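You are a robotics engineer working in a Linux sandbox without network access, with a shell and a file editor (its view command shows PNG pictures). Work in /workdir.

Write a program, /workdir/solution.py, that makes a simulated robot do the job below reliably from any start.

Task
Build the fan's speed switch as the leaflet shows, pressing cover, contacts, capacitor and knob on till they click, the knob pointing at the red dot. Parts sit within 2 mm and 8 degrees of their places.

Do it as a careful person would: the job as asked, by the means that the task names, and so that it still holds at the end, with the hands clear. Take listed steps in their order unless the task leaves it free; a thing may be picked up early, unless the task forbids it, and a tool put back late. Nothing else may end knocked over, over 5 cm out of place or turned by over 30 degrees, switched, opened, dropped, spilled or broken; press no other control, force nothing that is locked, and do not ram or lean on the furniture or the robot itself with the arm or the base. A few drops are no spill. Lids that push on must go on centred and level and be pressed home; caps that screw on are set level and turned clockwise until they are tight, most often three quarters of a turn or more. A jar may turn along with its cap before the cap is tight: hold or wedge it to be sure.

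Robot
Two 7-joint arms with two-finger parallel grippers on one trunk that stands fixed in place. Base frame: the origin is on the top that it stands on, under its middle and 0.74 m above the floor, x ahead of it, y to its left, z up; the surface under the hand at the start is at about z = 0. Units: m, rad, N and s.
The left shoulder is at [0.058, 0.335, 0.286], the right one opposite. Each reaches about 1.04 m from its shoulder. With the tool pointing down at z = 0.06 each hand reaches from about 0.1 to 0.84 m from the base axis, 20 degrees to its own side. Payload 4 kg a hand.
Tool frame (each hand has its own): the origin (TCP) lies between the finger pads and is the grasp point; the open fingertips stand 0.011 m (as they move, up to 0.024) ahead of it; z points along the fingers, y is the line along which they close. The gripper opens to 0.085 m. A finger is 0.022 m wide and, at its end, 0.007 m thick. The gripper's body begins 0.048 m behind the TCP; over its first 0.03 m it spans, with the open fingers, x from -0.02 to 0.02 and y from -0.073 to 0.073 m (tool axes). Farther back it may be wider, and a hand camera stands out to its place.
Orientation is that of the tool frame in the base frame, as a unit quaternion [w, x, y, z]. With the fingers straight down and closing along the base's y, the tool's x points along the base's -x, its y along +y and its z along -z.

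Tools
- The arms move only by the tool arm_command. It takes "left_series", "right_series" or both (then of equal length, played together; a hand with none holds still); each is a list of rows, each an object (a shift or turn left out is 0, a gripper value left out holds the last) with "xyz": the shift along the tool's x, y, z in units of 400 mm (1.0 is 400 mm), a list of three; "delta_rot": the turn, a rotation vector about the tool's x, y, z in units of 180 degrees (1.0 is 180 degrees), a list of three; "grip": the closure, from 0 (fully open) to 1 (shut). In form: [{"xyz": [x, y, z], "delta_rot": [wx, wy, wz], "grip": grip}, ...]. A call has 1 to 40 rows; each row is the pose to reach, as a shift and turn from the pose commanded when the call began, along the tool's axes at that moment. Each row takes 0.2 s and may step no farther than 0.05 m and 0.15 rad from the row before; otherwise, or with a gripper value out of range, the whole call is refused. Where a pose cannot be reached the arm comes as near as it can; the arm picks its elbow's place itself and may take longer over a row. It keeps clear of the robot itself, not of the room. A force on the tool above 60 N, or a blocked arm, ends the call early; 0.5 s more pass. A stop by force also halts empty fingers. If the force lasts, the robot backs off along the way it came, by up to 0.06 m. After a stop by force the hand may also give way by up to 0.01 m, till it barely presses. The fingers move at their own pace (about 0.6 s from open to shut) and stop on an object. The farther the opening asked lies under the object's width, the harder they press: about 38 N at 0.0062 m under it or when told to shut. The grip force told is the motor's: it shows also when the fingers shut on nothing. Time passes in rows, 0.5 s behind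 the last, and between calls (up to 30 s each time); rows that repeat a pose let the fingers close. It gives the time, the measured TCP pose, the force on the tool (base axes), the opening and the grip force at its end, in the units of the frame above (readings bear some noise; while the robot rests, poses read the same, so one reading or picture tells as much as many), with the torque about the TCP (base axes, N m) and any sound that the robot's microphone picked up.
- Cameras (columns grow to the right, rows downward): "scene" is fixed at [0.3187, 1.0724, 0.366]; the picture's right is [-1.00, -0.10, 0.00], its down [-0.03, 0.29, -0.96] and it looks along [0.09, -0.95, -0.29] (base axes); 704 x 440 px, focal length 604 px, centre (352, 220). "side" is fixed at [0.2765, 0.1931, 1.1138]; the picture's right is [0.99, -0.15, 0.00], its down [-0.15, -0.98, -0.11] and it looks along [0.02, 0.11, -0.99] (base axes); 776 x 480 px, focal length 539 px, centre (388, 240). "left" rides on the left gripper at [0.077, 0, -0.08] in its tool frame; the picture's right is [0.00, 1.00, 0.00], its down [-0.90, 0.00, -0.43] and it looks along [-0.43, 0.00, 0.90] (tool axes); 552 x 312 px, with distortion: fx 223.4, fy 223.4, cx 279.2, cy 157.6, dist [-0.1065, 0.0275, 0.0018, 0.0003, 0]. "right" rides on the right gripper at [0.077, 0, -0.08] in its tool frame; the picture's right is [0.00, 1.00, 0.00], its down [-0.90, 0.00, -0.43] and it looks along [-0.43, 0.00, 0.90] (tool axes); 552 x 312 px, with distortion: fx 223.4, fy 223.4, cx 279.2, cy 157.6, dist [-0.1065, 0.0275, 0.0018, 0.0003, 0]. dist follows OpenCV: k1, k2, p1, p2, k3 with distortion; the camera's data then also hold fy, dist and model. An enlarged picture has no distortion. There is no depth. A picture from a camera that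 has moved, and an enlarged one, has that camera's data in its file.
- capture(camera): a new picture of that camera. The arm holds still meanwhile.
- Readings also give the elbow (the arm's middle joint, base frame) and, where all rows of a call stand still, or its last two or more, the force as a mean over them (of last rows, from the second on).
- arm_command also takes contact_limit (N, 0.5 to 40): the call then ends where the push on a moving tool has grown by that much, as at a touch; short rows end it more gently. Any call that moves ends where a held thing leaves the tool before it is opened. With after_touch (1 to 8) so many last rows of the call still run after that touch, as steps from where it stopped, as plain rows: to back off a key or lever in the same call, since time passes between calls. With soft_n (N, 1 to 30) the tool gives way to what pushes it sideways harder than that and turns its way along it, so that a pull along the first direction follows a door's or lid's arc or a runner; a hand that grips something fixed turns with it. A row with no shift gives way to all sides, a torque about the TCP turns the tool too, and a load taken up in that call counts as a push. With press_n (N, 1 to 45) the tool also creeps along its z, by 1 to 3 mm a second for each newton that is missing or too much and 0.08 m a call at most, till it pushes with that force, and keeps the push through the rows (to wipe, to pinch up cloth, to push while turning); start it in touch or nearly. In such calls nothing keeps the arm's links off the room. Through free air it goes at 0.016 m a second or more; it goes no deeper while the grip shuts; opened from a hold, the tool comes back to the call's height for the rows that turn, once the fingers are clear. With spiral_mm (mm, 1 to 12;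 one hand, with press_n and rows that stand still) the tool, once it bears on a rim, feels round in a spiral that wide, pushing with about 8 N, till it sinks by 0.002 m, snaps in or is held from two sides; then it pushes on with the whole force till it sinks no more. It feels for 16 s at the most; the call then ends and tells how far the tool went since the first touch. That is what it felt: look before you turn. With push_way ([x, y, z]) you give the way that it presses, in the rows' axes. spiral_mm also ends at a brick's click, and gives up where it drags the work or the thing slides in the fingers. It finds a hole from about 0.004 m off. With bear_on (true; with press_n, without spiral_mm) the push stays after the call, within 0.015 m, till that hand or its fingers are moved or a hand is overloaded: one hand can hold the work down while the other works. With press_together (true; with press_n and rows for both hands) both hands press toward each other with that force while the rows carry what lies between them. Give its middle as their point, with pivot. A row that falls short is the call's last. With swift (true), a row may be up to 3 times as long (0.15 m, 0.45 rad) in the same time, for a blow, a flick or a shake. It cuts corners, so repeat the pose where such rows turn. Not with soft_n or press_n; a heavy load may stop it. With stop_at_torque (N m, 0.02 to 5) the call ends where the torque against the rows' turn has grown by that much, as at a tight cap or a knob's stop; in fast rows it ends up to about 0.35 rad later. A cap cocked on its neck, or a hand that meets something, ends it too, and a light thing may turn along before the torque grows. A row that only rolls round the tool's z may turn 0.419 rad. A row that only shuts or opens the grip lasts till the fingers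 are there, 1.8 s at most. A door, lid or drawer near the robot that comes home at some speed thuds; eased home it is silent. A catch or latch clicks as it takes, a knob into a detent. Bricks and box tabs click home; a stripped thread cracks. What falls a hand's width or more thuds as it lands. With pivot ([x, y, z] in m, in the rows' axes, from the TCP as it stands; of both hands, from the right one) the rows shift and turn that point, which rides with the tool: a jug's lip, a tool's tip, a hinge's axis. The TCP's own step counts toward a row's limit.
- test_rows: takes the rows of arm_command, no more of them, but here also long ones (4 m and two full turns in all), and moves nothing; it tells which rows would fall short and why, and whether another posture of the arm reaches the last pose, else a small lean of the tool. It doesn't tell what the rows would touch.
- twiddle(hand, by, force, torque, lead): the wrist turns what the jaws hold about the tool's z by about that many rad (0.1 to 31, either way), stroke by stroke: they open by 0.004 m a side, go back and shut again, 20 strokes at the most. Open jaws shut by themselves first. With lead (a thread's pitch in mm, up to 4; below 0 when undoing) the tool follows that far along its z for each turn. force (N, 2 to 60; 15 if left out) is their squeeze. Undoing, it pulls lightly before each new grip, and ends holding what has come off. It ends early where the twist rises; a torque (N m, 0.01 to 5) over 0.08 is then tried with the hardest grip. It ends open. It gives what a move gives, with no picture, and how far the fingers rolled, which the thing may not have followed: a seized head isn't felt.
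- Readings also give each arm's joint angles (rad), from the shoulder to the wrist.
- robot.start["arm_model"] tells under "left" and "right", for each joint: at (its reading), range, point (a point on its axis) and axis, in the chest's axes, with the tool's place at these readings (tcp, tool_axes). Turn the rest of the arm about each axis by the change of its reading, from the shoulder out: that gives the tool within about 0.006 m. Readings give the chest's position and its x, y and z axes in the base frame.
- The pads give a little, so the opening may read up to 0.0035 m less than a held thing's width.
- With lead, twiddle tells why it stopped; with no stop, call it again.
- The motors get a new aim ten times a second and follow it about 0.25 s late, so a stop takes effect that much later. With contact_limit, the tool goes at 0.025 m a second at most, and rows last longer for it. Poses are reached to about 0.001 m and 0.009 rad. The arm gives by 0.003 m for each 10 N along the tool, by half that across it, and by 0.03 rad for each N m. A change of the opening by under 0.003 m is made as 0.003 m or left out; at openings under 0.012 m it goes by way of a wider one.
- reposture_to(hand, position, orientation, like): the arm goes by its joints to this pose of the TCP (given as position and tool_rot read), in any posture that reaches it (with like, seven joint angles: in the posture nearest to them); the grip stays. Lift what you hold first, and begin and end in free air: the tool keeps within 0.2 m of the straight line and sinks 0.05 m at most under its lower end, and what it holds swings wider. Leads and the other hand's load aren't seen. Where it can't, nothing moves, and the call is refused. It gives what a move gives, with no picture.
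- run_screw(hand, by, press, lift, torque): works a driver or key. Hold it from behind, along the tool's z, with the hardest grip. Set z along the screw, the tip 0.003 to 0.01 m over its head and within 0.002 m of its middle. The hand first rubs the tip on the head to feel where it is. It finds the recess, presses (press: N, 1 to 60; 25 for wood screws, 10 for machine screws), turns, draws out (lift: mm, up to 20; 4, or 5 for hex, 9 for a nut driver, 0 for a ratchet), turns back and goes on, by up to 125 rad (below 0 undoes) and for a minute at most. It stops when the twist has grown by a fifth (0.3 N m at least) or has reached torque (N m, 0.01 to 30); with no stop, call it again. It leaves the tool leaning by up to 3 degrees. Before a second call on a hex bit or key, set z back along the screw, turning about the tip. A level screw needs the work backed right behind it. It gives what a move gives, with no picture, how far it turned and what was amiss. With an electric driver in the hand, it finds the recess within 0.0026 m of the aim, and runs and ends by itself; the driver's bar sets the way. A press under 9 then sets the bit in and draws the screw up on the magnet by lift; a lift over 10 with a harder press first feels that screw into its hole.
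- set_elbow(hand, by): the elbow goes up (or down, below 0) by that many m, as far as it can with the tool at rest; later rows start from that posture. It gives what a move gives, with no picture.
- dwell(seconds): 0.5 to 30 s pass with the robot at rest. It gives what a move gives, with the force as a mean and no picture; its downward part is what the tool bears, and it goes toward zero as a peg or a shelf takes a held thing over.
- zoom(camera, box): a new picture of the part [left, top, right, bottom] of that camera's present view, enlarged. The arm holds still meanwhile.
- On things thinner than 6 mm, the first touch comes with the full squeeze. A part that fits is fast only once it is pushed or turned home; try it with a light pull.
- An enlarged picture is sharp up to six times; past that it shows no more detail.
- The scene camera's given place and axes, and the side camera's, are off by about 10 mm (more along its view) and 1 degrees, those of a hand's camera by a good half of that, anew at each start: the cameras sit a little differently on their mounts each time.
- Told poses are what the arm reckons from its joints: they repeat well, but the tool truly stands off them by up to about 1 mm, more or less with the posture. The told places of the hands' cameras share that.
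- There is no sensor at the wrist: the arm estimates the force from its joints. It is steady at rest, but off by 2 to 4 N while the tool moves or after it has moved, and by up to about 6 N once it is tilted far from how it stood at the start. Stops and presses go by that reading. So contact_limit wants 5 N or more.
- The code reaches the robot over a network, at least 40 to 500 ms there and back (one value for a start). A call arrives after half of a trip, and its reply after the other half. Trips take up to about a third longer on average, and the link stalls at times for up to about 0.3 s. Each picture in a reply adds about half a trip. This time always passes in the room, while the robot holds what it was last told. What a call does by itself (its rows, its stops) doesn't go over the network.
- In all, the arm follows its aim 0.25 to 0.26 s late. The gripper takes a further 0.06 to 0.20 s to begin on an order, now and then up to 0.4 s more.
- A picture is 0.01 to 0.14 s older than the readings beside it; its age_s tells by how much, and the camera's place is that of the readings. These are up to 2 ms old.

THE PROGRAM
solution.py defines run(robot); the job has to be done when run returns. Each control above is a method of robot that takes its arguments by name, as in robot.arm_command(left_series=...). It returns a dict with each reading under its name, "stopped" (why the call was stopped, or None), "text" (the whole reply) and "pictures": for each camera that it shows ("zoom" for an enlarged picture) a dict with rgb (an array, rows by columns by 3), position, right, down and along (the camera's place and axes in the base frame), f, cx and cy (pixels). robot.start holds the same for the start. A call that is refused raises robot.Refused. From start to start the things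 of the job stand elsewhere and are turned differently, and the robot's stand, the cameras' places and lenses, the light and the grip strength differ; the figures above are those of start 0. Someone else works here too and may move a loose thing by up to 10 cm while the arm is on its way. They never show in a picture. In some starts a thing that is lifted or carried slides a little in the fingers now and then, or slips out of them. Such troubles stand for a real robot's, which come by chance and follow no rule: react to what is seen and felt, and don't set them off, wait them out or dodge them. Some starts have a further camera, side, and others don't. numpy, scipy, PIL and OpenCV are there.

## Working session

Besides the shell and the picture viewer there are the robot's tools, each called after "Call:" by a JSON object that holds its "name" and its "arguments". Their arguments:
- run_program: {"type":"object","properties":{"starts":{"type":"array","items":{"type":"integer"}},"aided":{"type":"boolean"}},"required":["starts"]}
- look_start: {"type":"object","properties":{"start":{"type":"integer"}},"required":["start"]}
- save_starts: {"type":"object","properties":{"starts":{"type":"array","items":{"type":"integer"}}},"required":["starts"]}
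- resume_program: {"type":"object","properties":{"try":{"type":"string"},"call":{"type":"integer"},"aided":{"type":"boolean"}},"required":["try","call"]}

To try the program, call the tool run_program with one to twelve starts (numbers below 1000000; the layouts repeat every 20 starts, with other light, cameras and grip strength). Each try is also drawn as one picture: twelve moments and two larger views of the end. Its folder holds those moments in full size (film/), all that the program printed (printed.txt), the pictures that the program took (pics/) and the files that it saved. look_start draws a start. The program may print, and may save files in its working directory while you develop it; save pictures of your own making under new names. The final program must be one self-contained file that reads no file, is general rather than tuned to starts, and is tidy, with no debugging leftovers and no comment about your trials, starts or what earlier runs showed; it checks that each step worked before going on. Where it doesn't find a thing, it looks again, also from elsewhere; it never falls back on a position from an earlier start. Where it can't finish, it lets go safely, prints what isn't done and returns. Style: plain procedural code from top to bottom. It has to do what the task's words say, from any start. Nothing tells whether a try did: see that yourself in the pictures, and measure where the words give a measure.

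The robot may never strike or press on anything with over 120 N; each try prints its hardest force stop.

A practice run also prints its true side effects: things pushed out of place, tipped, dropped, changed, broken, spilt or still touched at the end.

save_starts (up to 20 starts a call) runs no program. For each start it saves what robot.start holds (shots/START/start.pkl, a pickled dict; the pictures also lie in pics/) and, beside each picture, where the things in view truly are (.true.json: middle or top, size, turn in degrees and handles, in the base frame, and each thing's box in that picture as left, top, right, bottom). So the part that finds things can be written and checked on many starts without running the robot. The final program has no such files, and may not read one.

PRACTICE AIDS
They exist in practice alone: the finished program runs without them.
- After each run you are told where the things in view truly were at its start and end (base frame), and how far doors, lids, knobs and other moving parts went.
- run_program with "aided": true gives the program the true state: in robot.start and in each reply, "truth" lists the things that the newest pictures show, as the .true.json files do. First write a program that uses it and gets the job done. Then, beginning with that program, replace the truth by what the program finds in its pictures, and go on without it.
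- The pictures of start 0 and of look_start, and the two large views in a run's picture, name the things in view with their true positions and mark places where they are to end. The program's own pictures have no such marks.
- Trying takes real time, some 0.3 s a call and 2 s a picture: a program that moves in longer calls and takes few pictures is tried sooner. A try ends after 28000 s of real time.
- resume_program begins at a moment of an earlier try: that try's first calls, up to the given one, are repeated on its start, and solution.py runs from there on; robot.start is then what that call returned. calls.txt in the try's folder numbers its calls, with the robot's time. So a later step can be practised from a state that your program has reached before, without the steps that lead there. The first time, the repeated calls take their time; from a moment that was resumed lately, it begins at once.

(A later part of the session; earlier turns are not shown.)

```bash
cd /workdir; for s in 1 2 14; do echo == $s; grep -v "^  File\|^    [a-z~^]*[(~^]\|^       " runs/013_start$s/trace.txt | grep -v "Traceback" | cut -c1-230; done
```

```text
== 1
rough 2.1466973 [250. -30.   0.] -102.0
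    send r park 9   to [ 271.6 -556.6  260. ] err [-0.3 -0.2 -0.1] F [0.2, -0.6, -0.1] op 0.0852 0.1 el 0.53 q7 2.623  t 2.6
    send l go_over 10 gap 0.0850  to [180.9 -21.7 200. ] err [-0.4 -0.2  0.6] F [1.6, -1.2, 1.7] op 0.0852 0.0 el 0.69 q7 1.702  t 5.2
   reposture_to  [1.166, 0.281, -0.091, 1.904, 0.03, 0.96, 1.869] [0.1112, 0.226, 0.69] None 7.1
    send l go_over 3 gap 0.0850  to [220. -30. 170.] err [ 0.8 -0.4  0.4] F [0.0, -2.0, 1.1] op 0.0852 0.1 el 0.68 q7 1.976  t 8.4
  locate#0 search_foot FOOT q 0.74 d [   -7.4   -20.9     9.9    -7.6    -2.5 -1753.1] 0.3s
    send l calibrate 3   to [232.6 -90.9 140. ] err [-0.1 -0.4  0. ] F [0.2, -0.3, 0.4] op 0.0852 0.1 el 0.65 q7 2.133  t 10.2
  locate#1 calibrate FOOT q 0.57 d [ 0.3  1.2  5.4 -2.5  0.5 -1.9] 0.1s
    send l calibrate 12   to [232.6 -90.9 140. ] err [-0.3 -0.   0. ] F [1.1, 0.4, -0.2] op 0.0852 0.1 el 0.65 q7 0.929  t 13.4
  locate#2 calibrate FOOT q 0.55 d [-4.4  2.3  6.4 -1.4  4.3  9.9] 0.1s
    send l calibrate 12   to [232.6 -90.9 140. ] err [-0.2  0.4  0.5] F [1.4, -1.2, 0.3] op 0.0852 0.1 el 0.63 q7 -0.326  t 16.7
  locate#3 calibrate FOOT q 0.52 d [-5.1  1.   4.4 -1.6 -1.7 23.6] 0.1s
    send l calibrate 12   to [232.6 -90.9 140. ] err [-0.1 -0.  -0.2] F [-0.2, -0.4, -0.1] op 0.0852 0.2 el 0.59 q7 -1.541  t 19.9
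  locate#4 calibrate FOOT q 0.59 d [-3.  -1.1  6.2  6.7 -1.7 -7.9] 0.1s
  mount left 4 rms 1.37 [ 2.2 -2.1  7.2  6.5 -0.2  2. ] foot [233.6 -88.6   0. ] -100.39
    send r park 5   to [ 166.3 -621.2  259.9] err [-0.1  0.2 -0.2] F [0.6, 0.9, 0.1] op 0.0852 0.0 el 0.51 q7 2.56  t 21.7
    send l go_over 9   to [306.9 147.4 170. ] err [-0.2  0.6  0.7] F [0.8, -1.4, -0.4] op 0.0852 0.1 el 0.68 q7 -0.7  t 24.2
  mosaic#5 [276.9 147.4   0. ]
    send l go_over 15   to [ 190.4 -294.7  170. ] err [ 0.1 -0.1  0.6] F [1.5, 1.1, 0.6] op 0.0852 0.0 el 0.5 q7 -2.04  t 28.8
  mosaic#6 [ 190.4 -324.7    0. ]
    send l park 19   to [ 115.8 -205.   200. ] err [ 0.2  0.4 -0.1] F [0.5, 0.0, 1.8] op 0.0852 0.1 el 0.59 q7 -1.963  t 34.4
    send l park 18   to [  55.1 -181.8  200. ] err [-0.2  0.1  0.1] F [1.0, -0.7, 0.8] op 0.0852 0.0 el 0.61 q7 -1.993  t 38.6
    send l park 18   to [-189.9   -5.8  200. ] err [  32.8 -100.1   -0.1] F [1.1, -1.6, 0.2] op 0.0852 0.0 el 0.62 q7 -2.868  t 45.4
  REFUSED arm_command row 1 steps farther than a row can; nothing moved
    try: _run(Spy(robot))
    take_over(hand); now['bench']=now['foot']; park(other(hand))
    if send(hand, [*part, part[-1]], gap=gap, **options):
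    s=_send(hand,poses,gap,touching,**o); r=now['reading']; o.pop('push_way',0)
    now['reading'] = reading = now['robot'].arm_command(**{hand + '_series': rows}, **options)
    try: x=f(**k)
Refused: row 1 steps farther than a row can; nothing moved

real 49 s
== 2
rough 2.2773242 [380. 200.   0.] -144.0
   set_elbow -0.053100000000000036 [-1.637, -0.777, -1.782, 1.433, -0.757, 1.522, 2.962] [0.0669, -0.03, 0.581] None 1.8
    send r park 2  {'contact_limit': 20} to [366.8  -1.8 252.8] err [-0.1  0.3  0.1] F [-1.2, 0.1, 1.0] op 0.0851 0.0 el 0.61 q7 2.939  t 4.2
   set_elbow -0.029900000000000038 [-1.592, -0.778, -1.669, 1.539, -0.777, 1.524, 3.039] [0.054, -0.0302, 0.581] None 5.5
    send r park 2  {'contact_limit': 20} to [358.2 -34.8 252.8] err [ 0.  -0.3  0. ] F [-1.6, 1.0, -0.7] op 0.0851 0.0 el 0.61 q7 3.012  t 7.9
   set_elbow -0.029000000000000026 [-1.562, -0.731, -1.63, 1.639, -0.74, 1.48, 3.063] [0.045, -0.0441, 0.595] None 9.2
    send r park 2  {'contact_limit': 20} to [349.6 -67.9 252.8] err [-0.2  0.2  0.2] F [-1.4, -1.0, 0.3] op 0.0851 0.0 el 0.62 q7 3.032  t 11.5
   set_elbow -0.03590000000000004 [-1.532, -0.682, -1.595, 1.724, -0.689, 1.435, 3.061] [0.0381, -0.06, 0.6079] None 12.6
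    send r park 2  {'contact_limit': 20} to [ 341.  -101.   252.8] err [-0.4  0.4  0.3] F [-1.7, -0.4, 1.3] op 0.0851 0.1 el 0.63 q7 3.012  t 15.1
   set_elbow -0.05390000000000006 [-1.508, -0.616, -1.569, 1.806, -0.632, 1.379, 3.049] [0.0331, -0.0832, 0.6259] None 16.3
    send r park 2  {'contact_limit': 20} to [ 332.4 -134.1  252.8] err [ 0.3 -0.3 -0.2] F [-0.2, -0.4, 0.1] op 0.0851 0.0 el 0.65 q7 2.981  t 18.6
   set_elbow -0.06800000000000006 [-1.489, -0.585, -1.503, 1.876, -0.595, 1.358, 3.056] [0.0289, -0.0939, 0.633] None 19.8
    send r park 2  {'contact_limit': 20} to [ 323.8 -167.1  252.8] err [-0.2 -0.3 -0.2] F [-2.5, 1.0, 0.1] op 0.0851 0.1 el 0.65 q7 2.981  t 22.2
    send l go_over 15 gap 0.0850  to [356.5 262.4 200. ] err [-0.4 -0.5  0. ] F [0.7, 0.1, 0.2] op 0.0851 0.0 el 0.7 q7 -1.752  t 26.4
    send l go_over 3 gap 0.0850  to [380. 230. 170.] err [ 0.4 -0.1 -0.2] F [0.5, -0.4, 0.6] op 0.0851 0.1 el 0.69 q7 -1.801  t 28.2
  locate#0 search_foot FOOT q 0.71 d [   11.8     6.9    -3.      8.3     9.2 -2493.9] 0.3s
    send l calibrate 4   to [391.8 206.9 140. ] err [0.3 0.4 0.4] F [-0.5, -0.3, 1.1] op 0.0851 0.0 el 0.68 q7 -2.08  t 31.4
  locate#1 calibrate FOOT q 0.73 d [-1.6 -1.2 -3.7  0.7 10.   4.9] 0.1s
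    send l calibrate 12   to [391.8 206.9 140. ] err [0.5 0.5 0.5] F [0.6, 0.1, 0.2] op 0.0851 0.1 el 0.68 q7 -0.798  t 35.5
  locate#2 calibrate FOOT q 0.71 d [10.7 -0.2 -3.6 -3.7  9.2 -5.1] 0.1s
    send l calibrate 12   to [391.8 206.9 140. ] err [-0.1  0.3  0.4] F [-0.5, -0.9, -0.4] op 0.0851 0.0 el 0.68 q7 0.475  t 39.4
  locate#3 calibrate FOOT q 0.77 d [ 13.3 -12.5  -4.4  -2.2  -7.9   2.2] 0.1s
    send l calibrate 12   to [391.8 206.9 140. ] err [0.3 0.3 0.3] F [-0.7, 0.4, -0.8] op 0.0851 0.1 el 0.65 q7 1.648  t 43.4
  locate#4 calibrate FOOT q 0.71 d [  2.6 -15.6  -2.3  -9.4 -12.1   3.3] 0.1s
  mount left 4 rms 0.33 [-6.8 -1.9 -5.5 -2.7 -7.  -1.8] foot [382.9 209.4   0. ] -142.9
    send l go_over 9   to [574.4 324.2 170. ] err [ 0.6 -0.  -0.8] F [-0.8, -0.9, -0.8] op 0.0851 0.1 el 0.61 q7 1.248  t 46.9
  mosaic#5 [574.4 354.2   0. ]
    send l go_over 15   to [191.5  34.7 170. ] err [-0.  -0.3 -0.1] F [-0.2, -0.1, -0.3] op 0.0851 0.1 el 0.69 q7 0.098  t 53.1
  mosaic#6 [191.5  64.7   0. ]
    send l park 16   to [135.6  81.2 200. ] err [ 0.2 -0.2  0. ] F [-1.3, -0.2, 0.6] op 0.0851 0.0 el 0.7 q7 0.321  t 59.1
    send l park 15   to [-116.1  138.8  200. ] err [144.9 -66.2   0.6] F [-0.9, 0.9, 0.5] op 0.0851 0.0 el 0.7 q7 0.267  t 60.8
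  REFUSED arm_command row 1 steps farther than a row can; nothing moved
    try: _run(Spy(robot))
    if send(hand, [*part, part[-1]], gap=gap, **options):
    s=_send(hand,poses,gap,touching,**o); r=now['reading']; o.pop('push_way',0)
    now['reading'] = reading = now['robot'].arm_command(**{hand + '_series': rows}, **options)
    try: x=f(**k)
Refused: row 1 steps farther than a row can; nothing moved

real 59 s
== 14
rough 2.1231465 [200. 110.   0.] -102.0
    send l park 11   to [141.1 629.2 224.2] err [0.2 0.2 0.1] F [0.4, -0.1, -1.1] op 0.0852 0.2 el 0.7 q7 -2.304  t 2.8
    send r go_over 9 gap 0.0850  to [130.9 118.3 200. ] err [-0.7 -0.  -0.2] F [0.0, 0.8, -1.1] op 0.0852 0.1 el 0.67 q7 1.667  t 5.3
    send r go_over 3 gap 0.0850  to [170. 110. 170.] err [ 1.2 -0.2  0.2] F [-0.1, 0.5, 0.4] op 0.0852 0.0 el 0.66 q7 1.761  t 6.7
  locate#0 search_foot FOOT q 0.79 d [   -3.3     4.4   -11.2     0.6     3.2 -1550.9] 0.3s
    send r calibrate 4   to [196.7 134.4 140. ] err [-0.   0.6 -0.6] F [-0.2, -1.1, 1.7] op 0.0852 0.1 el 0.63 q7 2.094  t 8.6
  locate#1 calibrate FOOT q 0.63 d [ -3.1  -3.2  -7.5 -12.4  10.2   2.9] 0.1s
    send r calibrate 12   to [196.7 134.4 140. ] err [-0.5  0.2  0.2] F [1.2, 1.5, -0.5] op 0.0852 0.0 el 0.64 q7 0.885  t 11.9
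  locate#2 calibrate FOOT q 0.76 d [ 9.3 -0.4 -9.3 -7.9  0.6  6.5] 0.1s
    send r calibrate 12   to [196.7 134.4 140. ] err [ 0.4 -0.2  0.2] F [-1.4, 1.1, 0.3] op 0.0852 0.0 el 0.62 q7 -0.398  t 15.2
  locate#3 calibrate FOOT q 0.54 d [ 14.4  -8.9  -4.9   5.8  -6.  -12.7] 0.1s
    send r calibrate 12   to [196.7 134.4 140. ] err [-0.  -0.1 -0.3] F [0.0, 0.6, -0.1] op 0.0852 0.0 el 0.59 q7 -1.616  t 18.4
  locate#4 calibrate FOOT q 0.63 d [  2.  -14.8  -7.4  -2.1   2.4 -22.7] 0.1s
  mount right 4 rms 0.90 [ -3.7  -2.5 -14.7   1.   -6.8  -3. ] foot [188.7 129.    0. ] -88.9
  unreachable right go_over [(array([184.1, 339. , 170. ]), 120, array([0., 0.]))] right hand would fall short: row 2 (row 2: the arm would meet the other arm; short by 0.009 m and 0.0 rad; no clear posture reaches the last pose f
  unreachable right go_over [(array([184.1, 339. , 170. ]), 150, array([0., 0.]))] right hand would fall short: row 2 (row 2: the arm would meet the other arm; short by 0.009 m and 0.017 rad; no clear posture reaches the last pose
    send r go_over 8   to [214.1 339.  170. ] err [-0.2 -0.2  0. ] F [-0.7, -0.2, 0.0] op 0.0852 0.0 el 0.47 q7 -1.175  t 21.3
  mosaic#5 [184.1 369.    0. ]
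    send r go_over 14   to [193.3 -81.  170. ] err [ 0.1 -0.3  0. ] F [-0.3, 1.7, -1.7] op 0.0852 0.0 el 0.7 q7 0.14  t 25.7
  mosaic#6 [ 193.3 -111.     0. ]
    send r park 16   to [ 362.5 -397.9  200. ] err [ 0.5 -0.2  0.6] F [-1.8, -1.6, -0.3] op 0.0852 0.0 el 0.69 q7 0.353  t 30.4
    send l go_over 20 gap 0.0850  to [214.2 446.  212.2] err [-0.9 -0.6 -0.9] F [0.6, -0.1, -0.3] op 0.0852 0.1 el 0.7 q7 -2.744  t 35.3
    send l go_over 20 gap 0.0850  to [148.7 158.2 200. ] err [-0.5 -0.1  0.1] F [1.0, -0.8, -1.2] op 0.0852 0.1 el 0.7 q7 -2.578  t 39.9
   reposture_to  [1.012, -0.129, -0.073, 2.363, -0.007, 0.908, -2.648] [0.0359, 0.3789, 0.7031] None 41.4
    send l go_over 3 gap 0.0850  to [188.7 159.  170. ] err [ 0.5  0.2 -0.3] F [0.3, 0.9, -1.1] op 0.0852 0.1 el 0.71 q7 -2.482  t 42.7
  locate#7 search_foot FOOT q 0.69 d [   -5.2   -12.3     0.9   -10.8     9.7 -1553.7] 0.3s
    send l calibrate 4   to [184.8 127.7 140. ] err [-0.8 -0.8  0.7] F [2.6, -1.3, -1.6] op 0.0852 0.0 el 0.7 q7 -2.21  t 44.7
  locate#8 calibrate FOOT q 0.68 d [-1.3 -0.1  0.6 -9.  -0.7  0.8] 0.1s
    send l calibrate 12   to [184.8 127.7 140. ] err [-0.1  0.3 -0.2] F [1.7, -0.2, -0.8] op 0.0852 0.0 el 0.7 q7 -0.812  t 47.9
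  locate#9 calibrate FOOT q 0.74 d [-5.2  2.6  1.  -7.5 -2.1  6.4] 0.1s
    send l calibrate 12   to [184.8 127.7 140. ] err [-0.3 -0.5 -0.4] F [0.4, 0.2, -2.2] op 0.0852 0.0 el 0.7 q7 0.623  t 51.2
  locate#10 calibrate FOOT q 0.70 d [-2.6  6.   3.1 -6.5 -4.   5.6] 0.1s
    send l calibrate 12   to [184.8 127.7 140. ] err [0.3 0.1 0.1] F [1.7, 0.7, 0.2] op 0.0852 0.1 el 0.7 q7 1.972  t 54.5
  locate#11 calibrate FOOT q 0.72 d [0.6 5.1 0.9 8.5 1.  4. ] 0.1s
  mount left 4 rms 0.39 [ 2.3  0.3 -0.1 10.3  1.4  0.9] foot [188.1 130.    0. ] -88.81
    send l go_over 12   to [240.1 252.6 155. ] err [ 0.3  0.3 -0. ] F [2.7, -1.5, -0.5] op 0.0852 0.0 el 0.71 q7 1.574  t 57.8
    send l go_over 12   to [243.2 399.9 170. ] err [-0.1 -0.   0.1] F [3.0, -0.6, -1.2] op 0.0852 0.1 el 0.71 q7 0.902  t 60.8
  mosaic#12 [183.2 369.9   0. ]
    send l go_over 16   to [201.8 136.2 170. ] err [-0.1 -0.5 -0.1] F [2.4, 0.1, -1.5] op 0.0852 0.0 el 0.7 q7 1.274  t 65.8
    send l go_over 15   to [ 163.1 -110.   170. ] err [-0.7  0.2 -0.2] F [1.3, 0.5, -1.5] op 0.0852 0.0 el 0.63 q7 1.375  t 69.3
  mosaic#13 [ 193.1 -110.     0. ]
    send l park 21   to [163.4 -97.  200. ] err [-0.4  0.1 -0.4] F [2.2, -0.2, -1.9] op 0.0852 0.1 el 0.65 q7 1.403  t 75.5
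    send l park 21   to [187.2 -32.5 200. ] err [-0.4 -0.1 -0.3] F [2.5, -1.4, 0.2] op 0.0852 0.0 el 0.67 q7 1.435  t 80.2
  REFUSED arm_command row 9 steps farther than a row can; nothing moved
    try: _run(Spy(robot))
    if send(hand, [*part, part[-1]], gap=gap, **options):
    s=_send(hand,poses,gap,touching,**o); r=now['reading']; o.pop('push_way',0)
    now['reading'] = reading = now['robot'].arm_command(**{hand + '_series': rows}, **options)
    try: x=f(**k)
Refused: row 9 steps farther than a row can; nothing moved

real 85 s
```

```bash
cd /workdir; ls; ls src dev; wc -l src/*.py dev/*.py; cat src/p10_base.py src/p20_mesh.py src/p30_parts.py
```

```text
dev
pics
runs
shots
solution.py
src
start0
dev:
__pycache__
b.sh
b1.sh
boot.py
bx.sh
cal0.npy
cal1.npy
debug.py
exp.py
exp_head.py
fit_finger.py
fit_foot.py
fit_foot2.py
fit_parts.py
footfit.pkl
geo.py
kin_test.py
lib.py
logm.py
m.png
m2.png
mont.py
ov.py
scenes0.png
scenes1.png
show.py
stage1.py
stage2.py
truths.py
x_lib0.py
xl.py

src:
p10_base.py
p20_mesh.py
p30_parts.py
p40_fit.py
p45_search.py
p47_colour.py
p50_arm.py
p55_cameras.py
p60_room.py
p70_foot.py
   74 src/p10_base.py
   54 src/p20_mesh.py
   85 src/p30_parts.py
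  135 src/p40_fit.py
   60 src/p45_search.py
   52 src/p47_colour.py
  204 src/p50_arm.py
   73 src/p55_cameras.py
   77 src/p60_room.py
   98 src/p70_foot.py
   35 dev/boot.py
   61 dev/debug.py
   14 dev/exp.py
   12 dev/exp_head.py
   19 dev/fit_finger.py
   13 dev/fit_foot.py
   19 dev/fit_foot2.py
   23 dev/fit_parts.py
   94 dev/geo.py
   23 dev/kin_test.py
   27 dev/lib.py
    8 dev/logm.py
   11 dev/mont.py
   15 dev/ov.py
   11 dev/show.py
   86 dev/stage1.py
   13 dev/stage2.py
    8 dev/truths.py
   36 dev/x_lib0.py
   57 dev/xl.py
 1497 total
"""Builds the fan's speed switch: latch bar, springs, keys, cover, contacts, capacitor, knob.

Parts are found by fitting the edges of simple 3D shapes to the hand cameras' pictures. Each part is
measured again in the fingers, together with the fan foot, before it is set in its place.
Poses are 4x4 matrices in metres; shapes are drawn in millimetres, with the origin under their middle.
"""
import cv2
import numpy as np
from scipy.optimize import least_squares
from scipy.spatial.transform import Rotation

MM = 0.001
UP = np.array([0.0, 0.0, 1.0])


# ---------------------------------------------------------------- poses

def wrap(angle):
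    return (angle + np.pi) % (2 * np.pi) - np.pi


def unit(v):
    return v / np.maximum(np.linalg.norm(v, axis=-1, keepdims=True), 1e-12)


def pose(position=(0, 0, 0), rotation=np.eye(3)):
    T = np.eye(4)
    T[:3, :3], T[:3, 3] = rotation, position
    return T


def turn(vector):
    return Rotation.from_rotvec(vector).as_matrix()


def turn_of(rotation):
    return Rotation.from_matrix(rotation[:3, :3]).as_rotvec()


def upright(x, y, z, yaw):
    return pose((x, y, z), turn((0, 0, yaw)))


def yaw_of(T):
    return np.arctan2(T[1, 0] - T[0, 1], T[0, 0] + T[1, 1])


def inverse(T):
    return pose(-T[:3, :3].T @ T[:3, 3], T[:3, :3].T)


def apply(T, points):
    return np.asarray(points) @ T[:3, :3].T + T[:3, 3]


def shifted(T, shift):
    return pose(T[:3, 3] + shift, T[:3, :3])


def raised(T, height):
    return shifted(T, height * UP)


def nudged(T, step):
    """T moved by a shift and a turn (six numbers) in its own axes."""
    return T @ pose(step[:3], turn(step[3:]))


def difference(A, B):
    """The six numbers that nudge A onto B."""
    D = inverse(A) @ B
    return np.r_[D[:3, 3], turn_of(D)]


# ---------------------------------------------------------------- shapes

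def oblong(width, depth, z, radius=0.0, x=0.0, y=0.0, slope=0.0):
    """A level (or sloping) rectangle, with round corners if a radius is given."""
    points = []
    for corner, (sx, sy) in enumerate(((1, 1), (-1, 1), (-1, -1), (1, -1))):
        for a in np.pi / 2 * (corner + np.linspace(0, 1, 5 if radius else 1)):
            v = sy * (depth / 2 - radius) + radius * np.sin(a)
            points.append((x + sx * (width / 2 - radius) + radius * np.cos(a), y + v, z + slope * v))
    return np.array(points)


def circle(radius, z, x=0.0, y=0.0, corners=32):
    a = np.arange(corners) * 2 * np.pi / corners
    return np.stack([x + radius * np.cos(a), y + radius * np.sin(a), np.full(corners, z)], 1)


def solid(*rings, sharp=0.6):
    """The closed surface through a stack of rings: its triangles, and its edges with their faces' normals."""
    a = np.array(rings) * MM
    b = np.roll(a, -1, axis=1)
    sides = unit(np.cross(b[1:] - a[:-1], a[1:] - b[:-1]))
    caps = [np.broadcast_to(sign * unit(np.cross(a[i], b[i]).sum(0)), a[:1].shape) for i, sign in ((0, -1), (-1, 1))]
    faces = np.concatenate([caps[0], sides, caps[1]])
    edges = np.concatenate([np.stack([a, b], 2), np.stack([a[:-1], a[1:]], 2)]).reshape(-1, 2, 3)
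    normals = np.concatenate([np.stack([faces[:-1], faces[1:]], 2),
                              np.stack([sides, np.roll(sides, 1, axis=1)], 2)]).reshape(-1, 2, 3)
    hubs = np.broadcast_to(a.mean(1, keepdims=True), a.shape)
    triangles = np.concatenate([np.stack([a[:-1], b[:-1], b[1:]], 2), np.stack([a[:-1], b[1:], a[1:]], 2),
                                np.stack([hubs[:1], b[:1], a[:1]], 2), np.stack([hubs[-1:], a[-1:], b[-1:]], 2)])
    creases = 0.6 * ((normals[:, 0] * normals[:, 1]).sum(1) < np.cos(sharp))
    return {'triangles': triangles.reshape(-1, 3, 3), 'edges': edges, 'normals': normals, 'creases': creases}


def box(width, depth, bottom, top, x=0.0, y=0.0):
    return solid(oblong(width, depth, bottom, x=x, y=y), oblong(width, depth, top, x=x, y=y))


def marking(outline):
    """An outline drawn on a face that looks up."""
    a = np.array(outline) * MM
    return {'triangles': np.zeros((0, 3, 3)), 'edges': np.stack([a, np.roll(a, -1, axis=0)], 1),
            'normals': np.tile(UP, (len(a), 2, 1)), 'creases': np.ones(len(a))}


def joined(*pieces):
    return {key: np.concatenate([piece[key] for piece in pieces]) for key in pieces[0]}




def moved(shape, T):
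    return {**shape, 'triangles': apply(T, shape['triangles']), 'edges': apply(T, shape['edges']),
            'normals': shape['normals'] @ T[:3, :3].T}
def socket(width, depth, x, y, height, wall, lead):
    rims = ((wall, 0), (wall, height), (lead, height), (0, height - 1.25), (0, 0))
    return solid(*[oblong(width + 2 * out, depth + 2 * out, DECK + z, x=x, y=y) for out, z in rims])


def foot_fittings():
    """What stands on the fan foot: posts, latch channel, sockets, the knob's shaft and its dial."""
    posts = [solid(oblong(4, 8, DECK, x=x, y=POST_Y), oblong(4, 8, POST_TOP - 1.4, x=x, y=POST_Y),
                   oblong(1.2, 5.2, POST_TOP, x=x, y=POST_Y)) for x in POST_X]
    contacts = [socket(12.5, 14.5, x, 11, 7, 2.3, 1.3) for x in POST_X[1:]]
    shaft = solid(*[circle(r, z, *DIAL, corners=16) for r, z in ((3, DECK), (3, 35.7), (1.8, 36.9))])
    ticks = [marking(oblong(4.5, 0.9, DECK, x=23) @ turn((0, 0, k * np.pi / 6)).T + (*DIAL, 0)) for k in range(12)]
    return joined(*posts, socket(104.6, 10.6, 0, -21, 4, 2.1, 2.1), *contacts, socket(38.6, 20.6, -56, 49, 8, 2.5, 1.3),
                  shaft, *ticks)


def foot_outline():
    outline = oblong(188, 161, DECK, 21)
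    outline[:, 0] *= 1 + outline[:, 1] / 2100
    return marking(outline)


def key_shape(dots):
    body = solid(oblong(16, 25, 3, 4.4), oblong(15.1, 24.4, 23.1, 4.6), oblong(14.6, 23.9, 24.1, 4.3),
                 oblong(13.1, 22.4, 24.85, 3.6), oblong(11.1, 20.4, 25.1, 2.8), sharp=0.7)
    marks = [circle(1.85, 25.1, y=5.3 * (i - (dots - 1) / 2), corners=16) for i in range(dots)]
    marks = marks or [circle(3.6, 25.1, corners=16), circle(2.55, 25.1, corners=16)]
    return joined(solid(oblong(20, 29, 0, 3), oblong(20, 29, 3, 3)), body, *map(marking, marks))


def finger_reach(opening):
    """How far the fingertips stand ahead of the TCP."""
    return np.sqrt(0.0575 ** 2 - (opening / 2 - 0.0055) ** 2) - 0.033


def finger_shape(opening, grown=0.0):
    tip, gap = finger_reach(opening) / MM, opening / MM / 2
    pieces = []
    for side in (-1, 1):
        pad = ((22, 37.3), (22, 4), (19.6, 1.2), (14, 0))
        pieces.append(solid(*[oblong(w + 2 * grown, 6.6 + 2 * grown, tip - z + grown, y=side * (gap + 3.3))
                              for w, z in pad]))
        back = ((14, 22, 70), (14, 12, 32), (12, 7.2, 26), (12, 7.1, 8.4), (12, 4.9, 4.8))
        pieces.append(solid(*[oblong(w + 2 * grown, t + 2 * grown, tip - z + grown, y=side * (gap + 6.6 + t / 2))
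                              for w, t, z in back]))
    return joined(*pieces)


DECK, POST_TOP, POST_X, POST_Y, DIAL = 24.0, 50.0, (-39, -13, 13, 39), -45.0, (58.0, 51.0)
TRAY_FLOOR, TRAY_DISTANCE = 4.2 * MM, 0.24
COLOURS = {'teal': (189, 14, 0.45, 1), 'green': (108, 52, 0.09, 0.4)}
FITTINGS = foot_fittings()
FOOT = joined(FITTINGS, foot_outline())

# size: of the part; across: the axis along which it is gripped, and width: its width there;
# tip: height of the fingertips over its underside; period: the turn after which it looks the same.
KINDS = {
    'latch bar': dict(size=(104, 10, 16), across=1, width=2.4, tip=6.0, period=np.pi, shape=joined(
        box(104, 10, 0, 2), box(104, 2.3, 2, 10.2), *[box(13, 2.3, 10.2, 15.9, x=x) for x in POST_X])),
    'spring': dict(size=(12, 12, 13), across=1, width=12, tip=4.0, period=0, shape=solid(
        circle(6.05, 0.8), circle(6.05, 12), circle(5, 12), circle(5, 0.8))),
    'cover': dict(size=(120, 57, 20), across=1, width=57, tip=9.5, period=2 * np.pi, shape=joined(
        solid(oblong(120, 57, 0, 4), oblong(120, 57, 19.8, 4)),
        *[marking(oblong(17.2, 26.2, 19.8, 4, x=x, y=-8)) for x in POST_X])),
    'contact': dict(size=(12, 14, 24), across=0, width=12, tip=10.0, period=np.pi, shape=joined(
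        box(12, 14, 0, 15.6), box(7, 0.9, 15.6, 23.5, y=3.5), box(7, 0.9, 15.6, 23.5, y=-3.5))),
    'capacitor': dict(size=(38, 20, 29), across=1, width=20, tip=13.0, period=np.pi, shape=box(38.1, 20.1, 0, 27.8)),
    'knob': dict(size=(32, 32, 19), across=1, width=31.5, tip=5.0, period=2 * np.pi, shape=joined(
        solid(circle(15.7, 0), circle(15.6, 17.2), circle(14.05, 18.7), sharp=0.5),
        marking(oblong(2.7, 12, 18.7, y=-7)))),
}
KEYS = ('red key', 'white key', 'yellow key', 'blue key')
KINDS.update({name: dict(size=(20, 29, 25), across=1, width=25, tip=10.0, period=np.pi, shape=key_shape(dots))
              for dots, name in enumerate(KEYS)})

# The leaflet's steps: the part, its place on the foot, the height at which it first meets its guide,
# and whether it has to click.
STEPS = ([('latch bar', (0, -21, DECK), DECK + 4, False)]
         + [('spring', (x, POST_Y, DECK), POST_TOP, False) for x in POST_X]
         + [(name, (x, POST_Y, DECK + 13), POST_TOP, False) for name, x in zip(KEYS, POST_X)]
         + [('cover', (0, -37, DECK), DECK + 38, True)]
         + [('contact', (x, 11, DECK), DECK + 7, True) for x in POST_X[1:]]
         + [('capacitor', (-56, 49, DECK), DECK + 8, True), ('knob', (*DIAL, DECK), 37.0, True)])
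```

```bash
cd /workdir; cat src/p40_fit.py src/p45_search.py src/p47_colour.py
```

```text
# ---------------------------------------------------------------- fitting shapes to pictures

def view_of(picture, camera):
    """A picture without distortion, prepared for edge finding, seen from the pose camera."""
    rgb = picture['rgb']
    f, centre = picture['f'], np.array([picture['cx'], picture['cy']]) - 0.5
    if picture.get('dist') is not None:
        K = np.array([[f, 0, centre[0]], [0, picture.get('fy', f), centre[1]], [0, 0, 1]])
        square = np.array([[f, 0, centre[0]], [0, f, centre[1]], [0, 0, 1]])
        rgb = cv2.undistort(rgb, K, np.array(picture['dist'], float), None, square)
    tones = cv2.GaussianBlur(rgb.astype(np.float32), (0, 0), 0.7)
    return {'rgb': rgb, 'tones': tones, 'f': f, 'centre': centre, 'camera': camera,
            'size': np.array(rgb.shape[1::-1])}


def project(view, points):
    """Pixels and depths of points given in the base frame."""
    q = apply(inverse(view['camera']), points)
    depth = np.maximum(q[..., 2], 1e-3)
    return view['centre'] + view['f'] * q[..., :2] / depth[..., None], depth


def on_plane(view, pixels, z):
    """Where the rays through these pixels meet the level z."""
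    xy = (np.asarray(pixels, float) - view['centre']) / view['f']
    rays = np.concatenate([xy, np.ones_like(xy[..., :1])], -1) @ view['camera'][:3, :3].T
    origin = view['camera'][:3, 3]
    return origin + rays * ((z - origin[2]) / np.minimum(rays[..., 2:], -1e-6))


def in_picture(view, pixels, margin=3):
    return ((pixels >= margin) & (pixels <= view['size'] - 1 - margin)).all(-1)


def hidden(view, points, things):
    """Which points lie behind one of the things, each a shape with its pose."""
    pixels, depth = project(view, points)
    covered = np.zeros(len(points), bool)
    if not len(points):
        return covered
    spots = np.c_[pixels, np.ones(len(pixels))].T
    for shape, T in things:
        corners, depths = project(view, apply(T, shape['triangles']))
        u, v = corners[:, 1] - corners[:, 0], corners[:, 2] - corners[:, 0]
        keep = ((u[:, 0] * v[:, 1] - u[:, 1] * v[:, 0] < -0.05) & (depths.min(1) > 0.01)
                & (corners.max(1) > pixels.min(0)).all(1) & (corners.min(1) < pixels.max(0)).all(1))
        if keep.any():
            frames = np.concatenate([corners[keep], np.ones((keep.sum(), 3, 1))], 2).transpose(0, 2, 1)
            shares = np.linalg.inv(frames) @ spots
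            nearness = (shares / depths[keep][:, :, None]).sum(1)
            covered |= ((shares.min(1) > -1e-6) & (nearness * (depth - 0.4 * MM) > 1)).any(0)
    return covered


def edge_points(view, shape, T, others=(), count=400):
    """Points along the shape's visible edges, in its own frame: place, direction and weight."""
    eye = apply(inverse(T), view['camera'][:3, 3])
    edges = shape['edges']
    facing = ((eye - edges.mean(1))[:, None] * shape['normals']).sum(2) > 0
    weights = np.where(facing[:, 0] != facing[:, 1], 1.0, shape['creases'] * facing[:, 0])
    ends = project(view, apply(T, edges))[0]
    keep = (weights > 0) & (ends.max(1) > 0).all(1) & (ends.min(1) < view['size']).all(1)
    index = np.flatnonzero(keep)
    lengths = np.minimum(np.linalg.norm(ends[index, 1] - ends[index, 0], axis=1), view['size'][0])
    reach = np.r_[0, np.cumsum(lengths)]
    spacing = max(reach[-1] / count, 2.0)
    stations = np.arange(spacing / 2, reach[-1], spacing)
    which = np.searchsorted(reach, stations) - 1
    share, index = (stations - reach[which]) / lengths[which], index[which]
    along = edges[index, 1] - edges[index, 0]
    points = edges[index, 0] + share[:, None] * along
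    world = apply(T, points)
    seen = in_picture(view, project(view, world)[0]) & ~hidden(view, world, [(shape, T), *others])
    return {'at': points[seen], 'along': unit(along[seen]), 'weight': weights[index[seen]],
            'edge': index[seen], 'share': share[seen]}


def image_edges(view, points, T):
    """Pixels of the edge points, and the unit normals of the edges there."""
    pixels = project(view, apply(T, points['at']))[0]
    along = unit(project(view, apply(T, points['at'] + 1e-4 * points['along']))[0] - pixels)
    return pixels, np.stack([-along[:, 1], along[:, 0]], 1)


def match_edges(view, pixels, normals, reach):
    """For each point, the offset in pixels to the best edge across it, and that edge's strength (0 to 1)."""
    steps = np.arange(-np.ceil(reach) - 2, np.ceil(reach) + 2.1, 0.5)
    tangents = np.stack([normals[:, 1], -normals[:, 0]], 1)
    line = pixels[:, None] + steps[None, :, None] * normals[:, None]
    profile = 0
    for side in (-1.5, 0, 1.5):
        spots = (line + side * tangents[:, None]).astype(np.float32)
        profile = profile + cv2.remap(view['tones'], spots, None, cv2.INTER_LINEAR, None, cv2.BORDER_REPLICATE) / 3
    slope = np.linalg.norm(profile[:, 2:] - profile[:, :-2], axis=2)
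    before, here, after = slope[:, :-2], slope[:, 1:-1], slope[:, 2:]
    offsets = steps[2:-2] + 0.25 * (before - after) / np.minimum(before - 2 * here + after, -1e-9)
    contrast = here / (profile[:, 2:-2].mean(2) + 40)
    strength = np.where((here >= before) & (here > after), contrast ** 2 / (contrast ** 2 + 0.05 ** 2), 0)
    liking = strength * contrast ** 0.25 * np.exp(-0.5 * (np.clip(offsets, -99, 99) / (0.6 * reach)) ** 2)
    best = np.arange(len(pixels)), liking.argmax(1)
    return np.clip(offsets[best], -reach - 2, reach + 2), strength[best]


def edge_rates(view, points, T, normals):
    """How far each edge point moves across its edge, in pixels, for each of the six nudges of T."""
    M = inverse(view['camera']) @ T
    q = apply(M, points['at'])
    across = np.c_[normals, -(normals * q[:, :2]).sum(1) / q[:, 2]] * (view['f'] / q[:, 2:]) @ M[:3, :3]
    return np.c_[across, np.cross(points['at'], across)]


def refine(view, shape, T, prior, spread, others=(), reaches=(6, 4, 3, 2, 2, 1.5, 1.5), count=500):
    """Fits T to the picture's edges, held to the pose prior by the six spreads. Gives the pose and its quality."""
    firmness = np.diag(1 / np.square(spread))
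    quality = 0.0
    for i, reach in enumerate(reaches):
        if i % 3 == 0:
            points = edge_points(view, shape, T, others, count)
            if len(points['at']) < 12:
                return T, 0.0
        pixels, normals = image_edges(view, points, T)
        offsets, strength = match_edges(view, pixels, normals, reach)
        rates = edge_rates(view, points, T, normals)
        error, step = difference(prior, T), np.zeros(6)
        for _ in range(4):
            misfit = (offsets - rates @ step) / (0.5 * reach)
            weights = points['weight'] * strength / (1 + misfit ** 2) ** 2 * 60 / len(offsets)
            weighted = rates.T * weights
            step = np.linalg.solve(weighted @ rates + firmness, weighted @ offsets - firmness @ error)
        T = nudged(T, step)
        agree = strength * np.exp(-0.5 * ((offsets - rates @ step) / 1.2) ** 2)
        quality = float((points['weight'] * agree).sum() / points['weight'].sum())
    return T, quality


def edge_field(view, cell):
    """The picture's edges on a grid of cell pixels: strength as length, twice the direction as angle."""
    small = cv2.resize(view['tones'], None, fx=1 / cell, fy=1 / cell, interpolation=cv2.INTER_AREA)
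    gx, gy = cv2.Sobel(small, -1, 1, 0, scale=0.125), cv2.Sobel(small, -1, 0, 1, scale=0.125)
    xx, xy, yy = (gx * gx).sum(2), (gx * gy).sum(2), (gy * gy).sum(2)
    contrast = np.sqrt(xx + yy) / (small.mean(2) + 40)
    field = np.dstack([xx - yy, 2 * xy]) * (contrast / (contrast + 0.08) / (xx + yy + 1e-6))[..., None]
    field = np.pad(cv2.GaussianBlur(field, (0, 0), 0.5), ((1, 1), (1, 1), (0, 0)))
    return np.ascontiguousarray(field, np.float32).view(np.complex64)[..., 0]


def search(view, shape, guesses, shifts, step, others=(), best=4, count=200):
    """Tries each guessed pose at each shift (spaced by step). Gives the best distinct poses with their scores."""
    depth = project(view, guesses[0][:3, 3] + shifts.mean(0))[1]
    cell = max(1.0, 0.8 * step * view['f'] / depth)
    field = edge_field(view, cell)
    back = inverse(view['camera'])
    moves = (shifts @ back[:3, :3].T).astype(np.float32)
    scores = np.zeros((len(guesses), len(shifts)))
    for i, T in enumerate(guesses):
        points = edge_points(view, shape, T, others, count)
        if len(points['at']) < 12:
            continue
        normals = image_edges(view, points, T)[1]
        wanted = (points['weight'] * (normals[:, 0] - 1j * normals[:, 1]) ** 2).astype(np.complex64)
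        q = apply(back @ T, points['at']).astype(np.float32)
        scale = np.float32(view['f'] / cell) / (q[:, 2] + moves[:, 2:])
        u, v = [np.clip((q[:, k] + moves[:, k:k + 1]) * scale + np.float32((view['centre'][k] + 0.5) / cell + 1),
                        0, field.shape[1 - k] - 1).astype(np.int32) for k in (0, 1)]
        scores[i] = (field[v, u] @ wanted).real / points['weight'].sum()
    corners = shape['edges'][::max(1, len(shape['edges']) // 20), 0]
    found = []
    for flat in np.argsort(-scores, axis=None)[:3000]:
        i, k = divmod(flat, len(shifts))
        T = shifted(guesses[i], shifts[k])
        spots = apply(T, corners)
        if all(np.linalg.norm(spots - other, axis=1).max() > 2.5 * step for _, _, other in found):
            found.append((scores[i, k], T, spots))
            if len(found) == best:
                break
    return [(score, T) for score, T, _ in found]


def grid(first, second, step):
    """Shifts over the rectangle that two vectors and their opposites span."""
    a, b = [np.linspace(-1, 1, 2 * int(np.ceil(np.linalg.norm(v) / step)) + 1) for v in (first, second)]
    return (a[:, None, None] * np.array(first) + b[:, None] * np.array(second)).reshape(-1, 3)


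def locate(view, shape, guesses, shifts, step, spread, others=()):
    """The pose that fits the picture best among the guesses and shifts, and its quality."""
    best = guesses[0], 0.0
    for _, T in search(view, shape, guesses, shifts, step, others):
        first = np.clip(1.3 * step * view['f'] / project(view, T[:3, 3])[1], 3, 12)
        fit = refine(view, shape, T, T, spread, others, np.geomspace(first, 1.5, 6))
        if fit[1] > best[1]:
            best = fit
    return best




# ---------------------------------------------------------------- colours

def hsv_of(rgb):
    """Hue in degrees, saturation and value."""
    rgb = np.asarray(rgb, np.float32)
    return np.moveaxis(cv2.cvtColor(rgb.reshape(-1, 1, 3) / 255, cv2.COLOR_RGB2HSV).reshape(rgb.shape), -1, 0)


def colour_is(name, rgb):
    hue, saturation, value = hsv_of(rgb)
    middle, half, least, most = COLOURS[name]
    return (abs((hue - middle + 180) % 360 - 180) <= half) & (saturation >= least) & (saturation <= most) & (value > 0.1)


def colours_at(view, points):
    """The picture's colours at a grid of points; black where it doesn't show them."""
    pixels, depth = project(view, points)
    pixels = np.where(depth[..., None] > 0.01, np.clip(pixels, -9, 9999), -9).astype(np.float32)
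    return cv2.remap(view['tones'], pixels, None, cv2.INTER_LINEAR)


def level_grid(centre, half, cell, z):
    steps = np.arange(-round(half / cell), round(half / cell) + 1) * cell
    x, y = np.meshgrid(centre[0] + steps, centre[1] + steps, indexing='ij')
    return np.dstack([x, y, np.full_like(x, z)])


def share_within(mask, radius):
    """For each cell, the share of the cells within the radius that the mask holds."""
    disc = cv2.getStructuringElement(cv2.MORPH_ELLIPSE, (2 * round(radius) + 1,) * 2).astype(np.float32)
    return cv2.filter2D(mask.astype(np.float32), -1, disc / disc.sum(), borderType=cv2.BORDER_CONSTANT)


def rough_foot(views):
    """Where the pictures show the teal foot between its two trays, roughly, and how sure that is (0 to 3)."""
    cell = 0.01
    floor = level_grid((0.2, 0), 0.8, cell, 0.015)
    colours = [colours_at(view, floor) for view in views]
    teal, green = [np.max([share_within(colour_is(name, rgb), 0.085 / cell) for rgb in colours], 0)
                   for name in ('teal', 'green')]
    best = 0.0, None
    for yaw in np.arange(0, np.pi, np.pi / 60):
        x, y = TRAY_DISTANCE / cell * np.array([np.cos(yaw), np.sin(yaw)])
        trays = [cv2.warpAffine(green, np.array([[1, 0, side * y], [0, 1, side * x]]), green.shape) for side in (-1, 1)]
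        score = teal * (1 + sum(trays))
        if score.max() > best[0]:
            x, y, _ = floor[np.unravel_index(score.argmax(), score.shape)]
            faces_robot = np.cos(yaw) * y - np.sin(yaw) * x > 0
            best = score.max(), upright(x, y, 0, yaw if faces_robot else yaw - np.pi)
    return best
```

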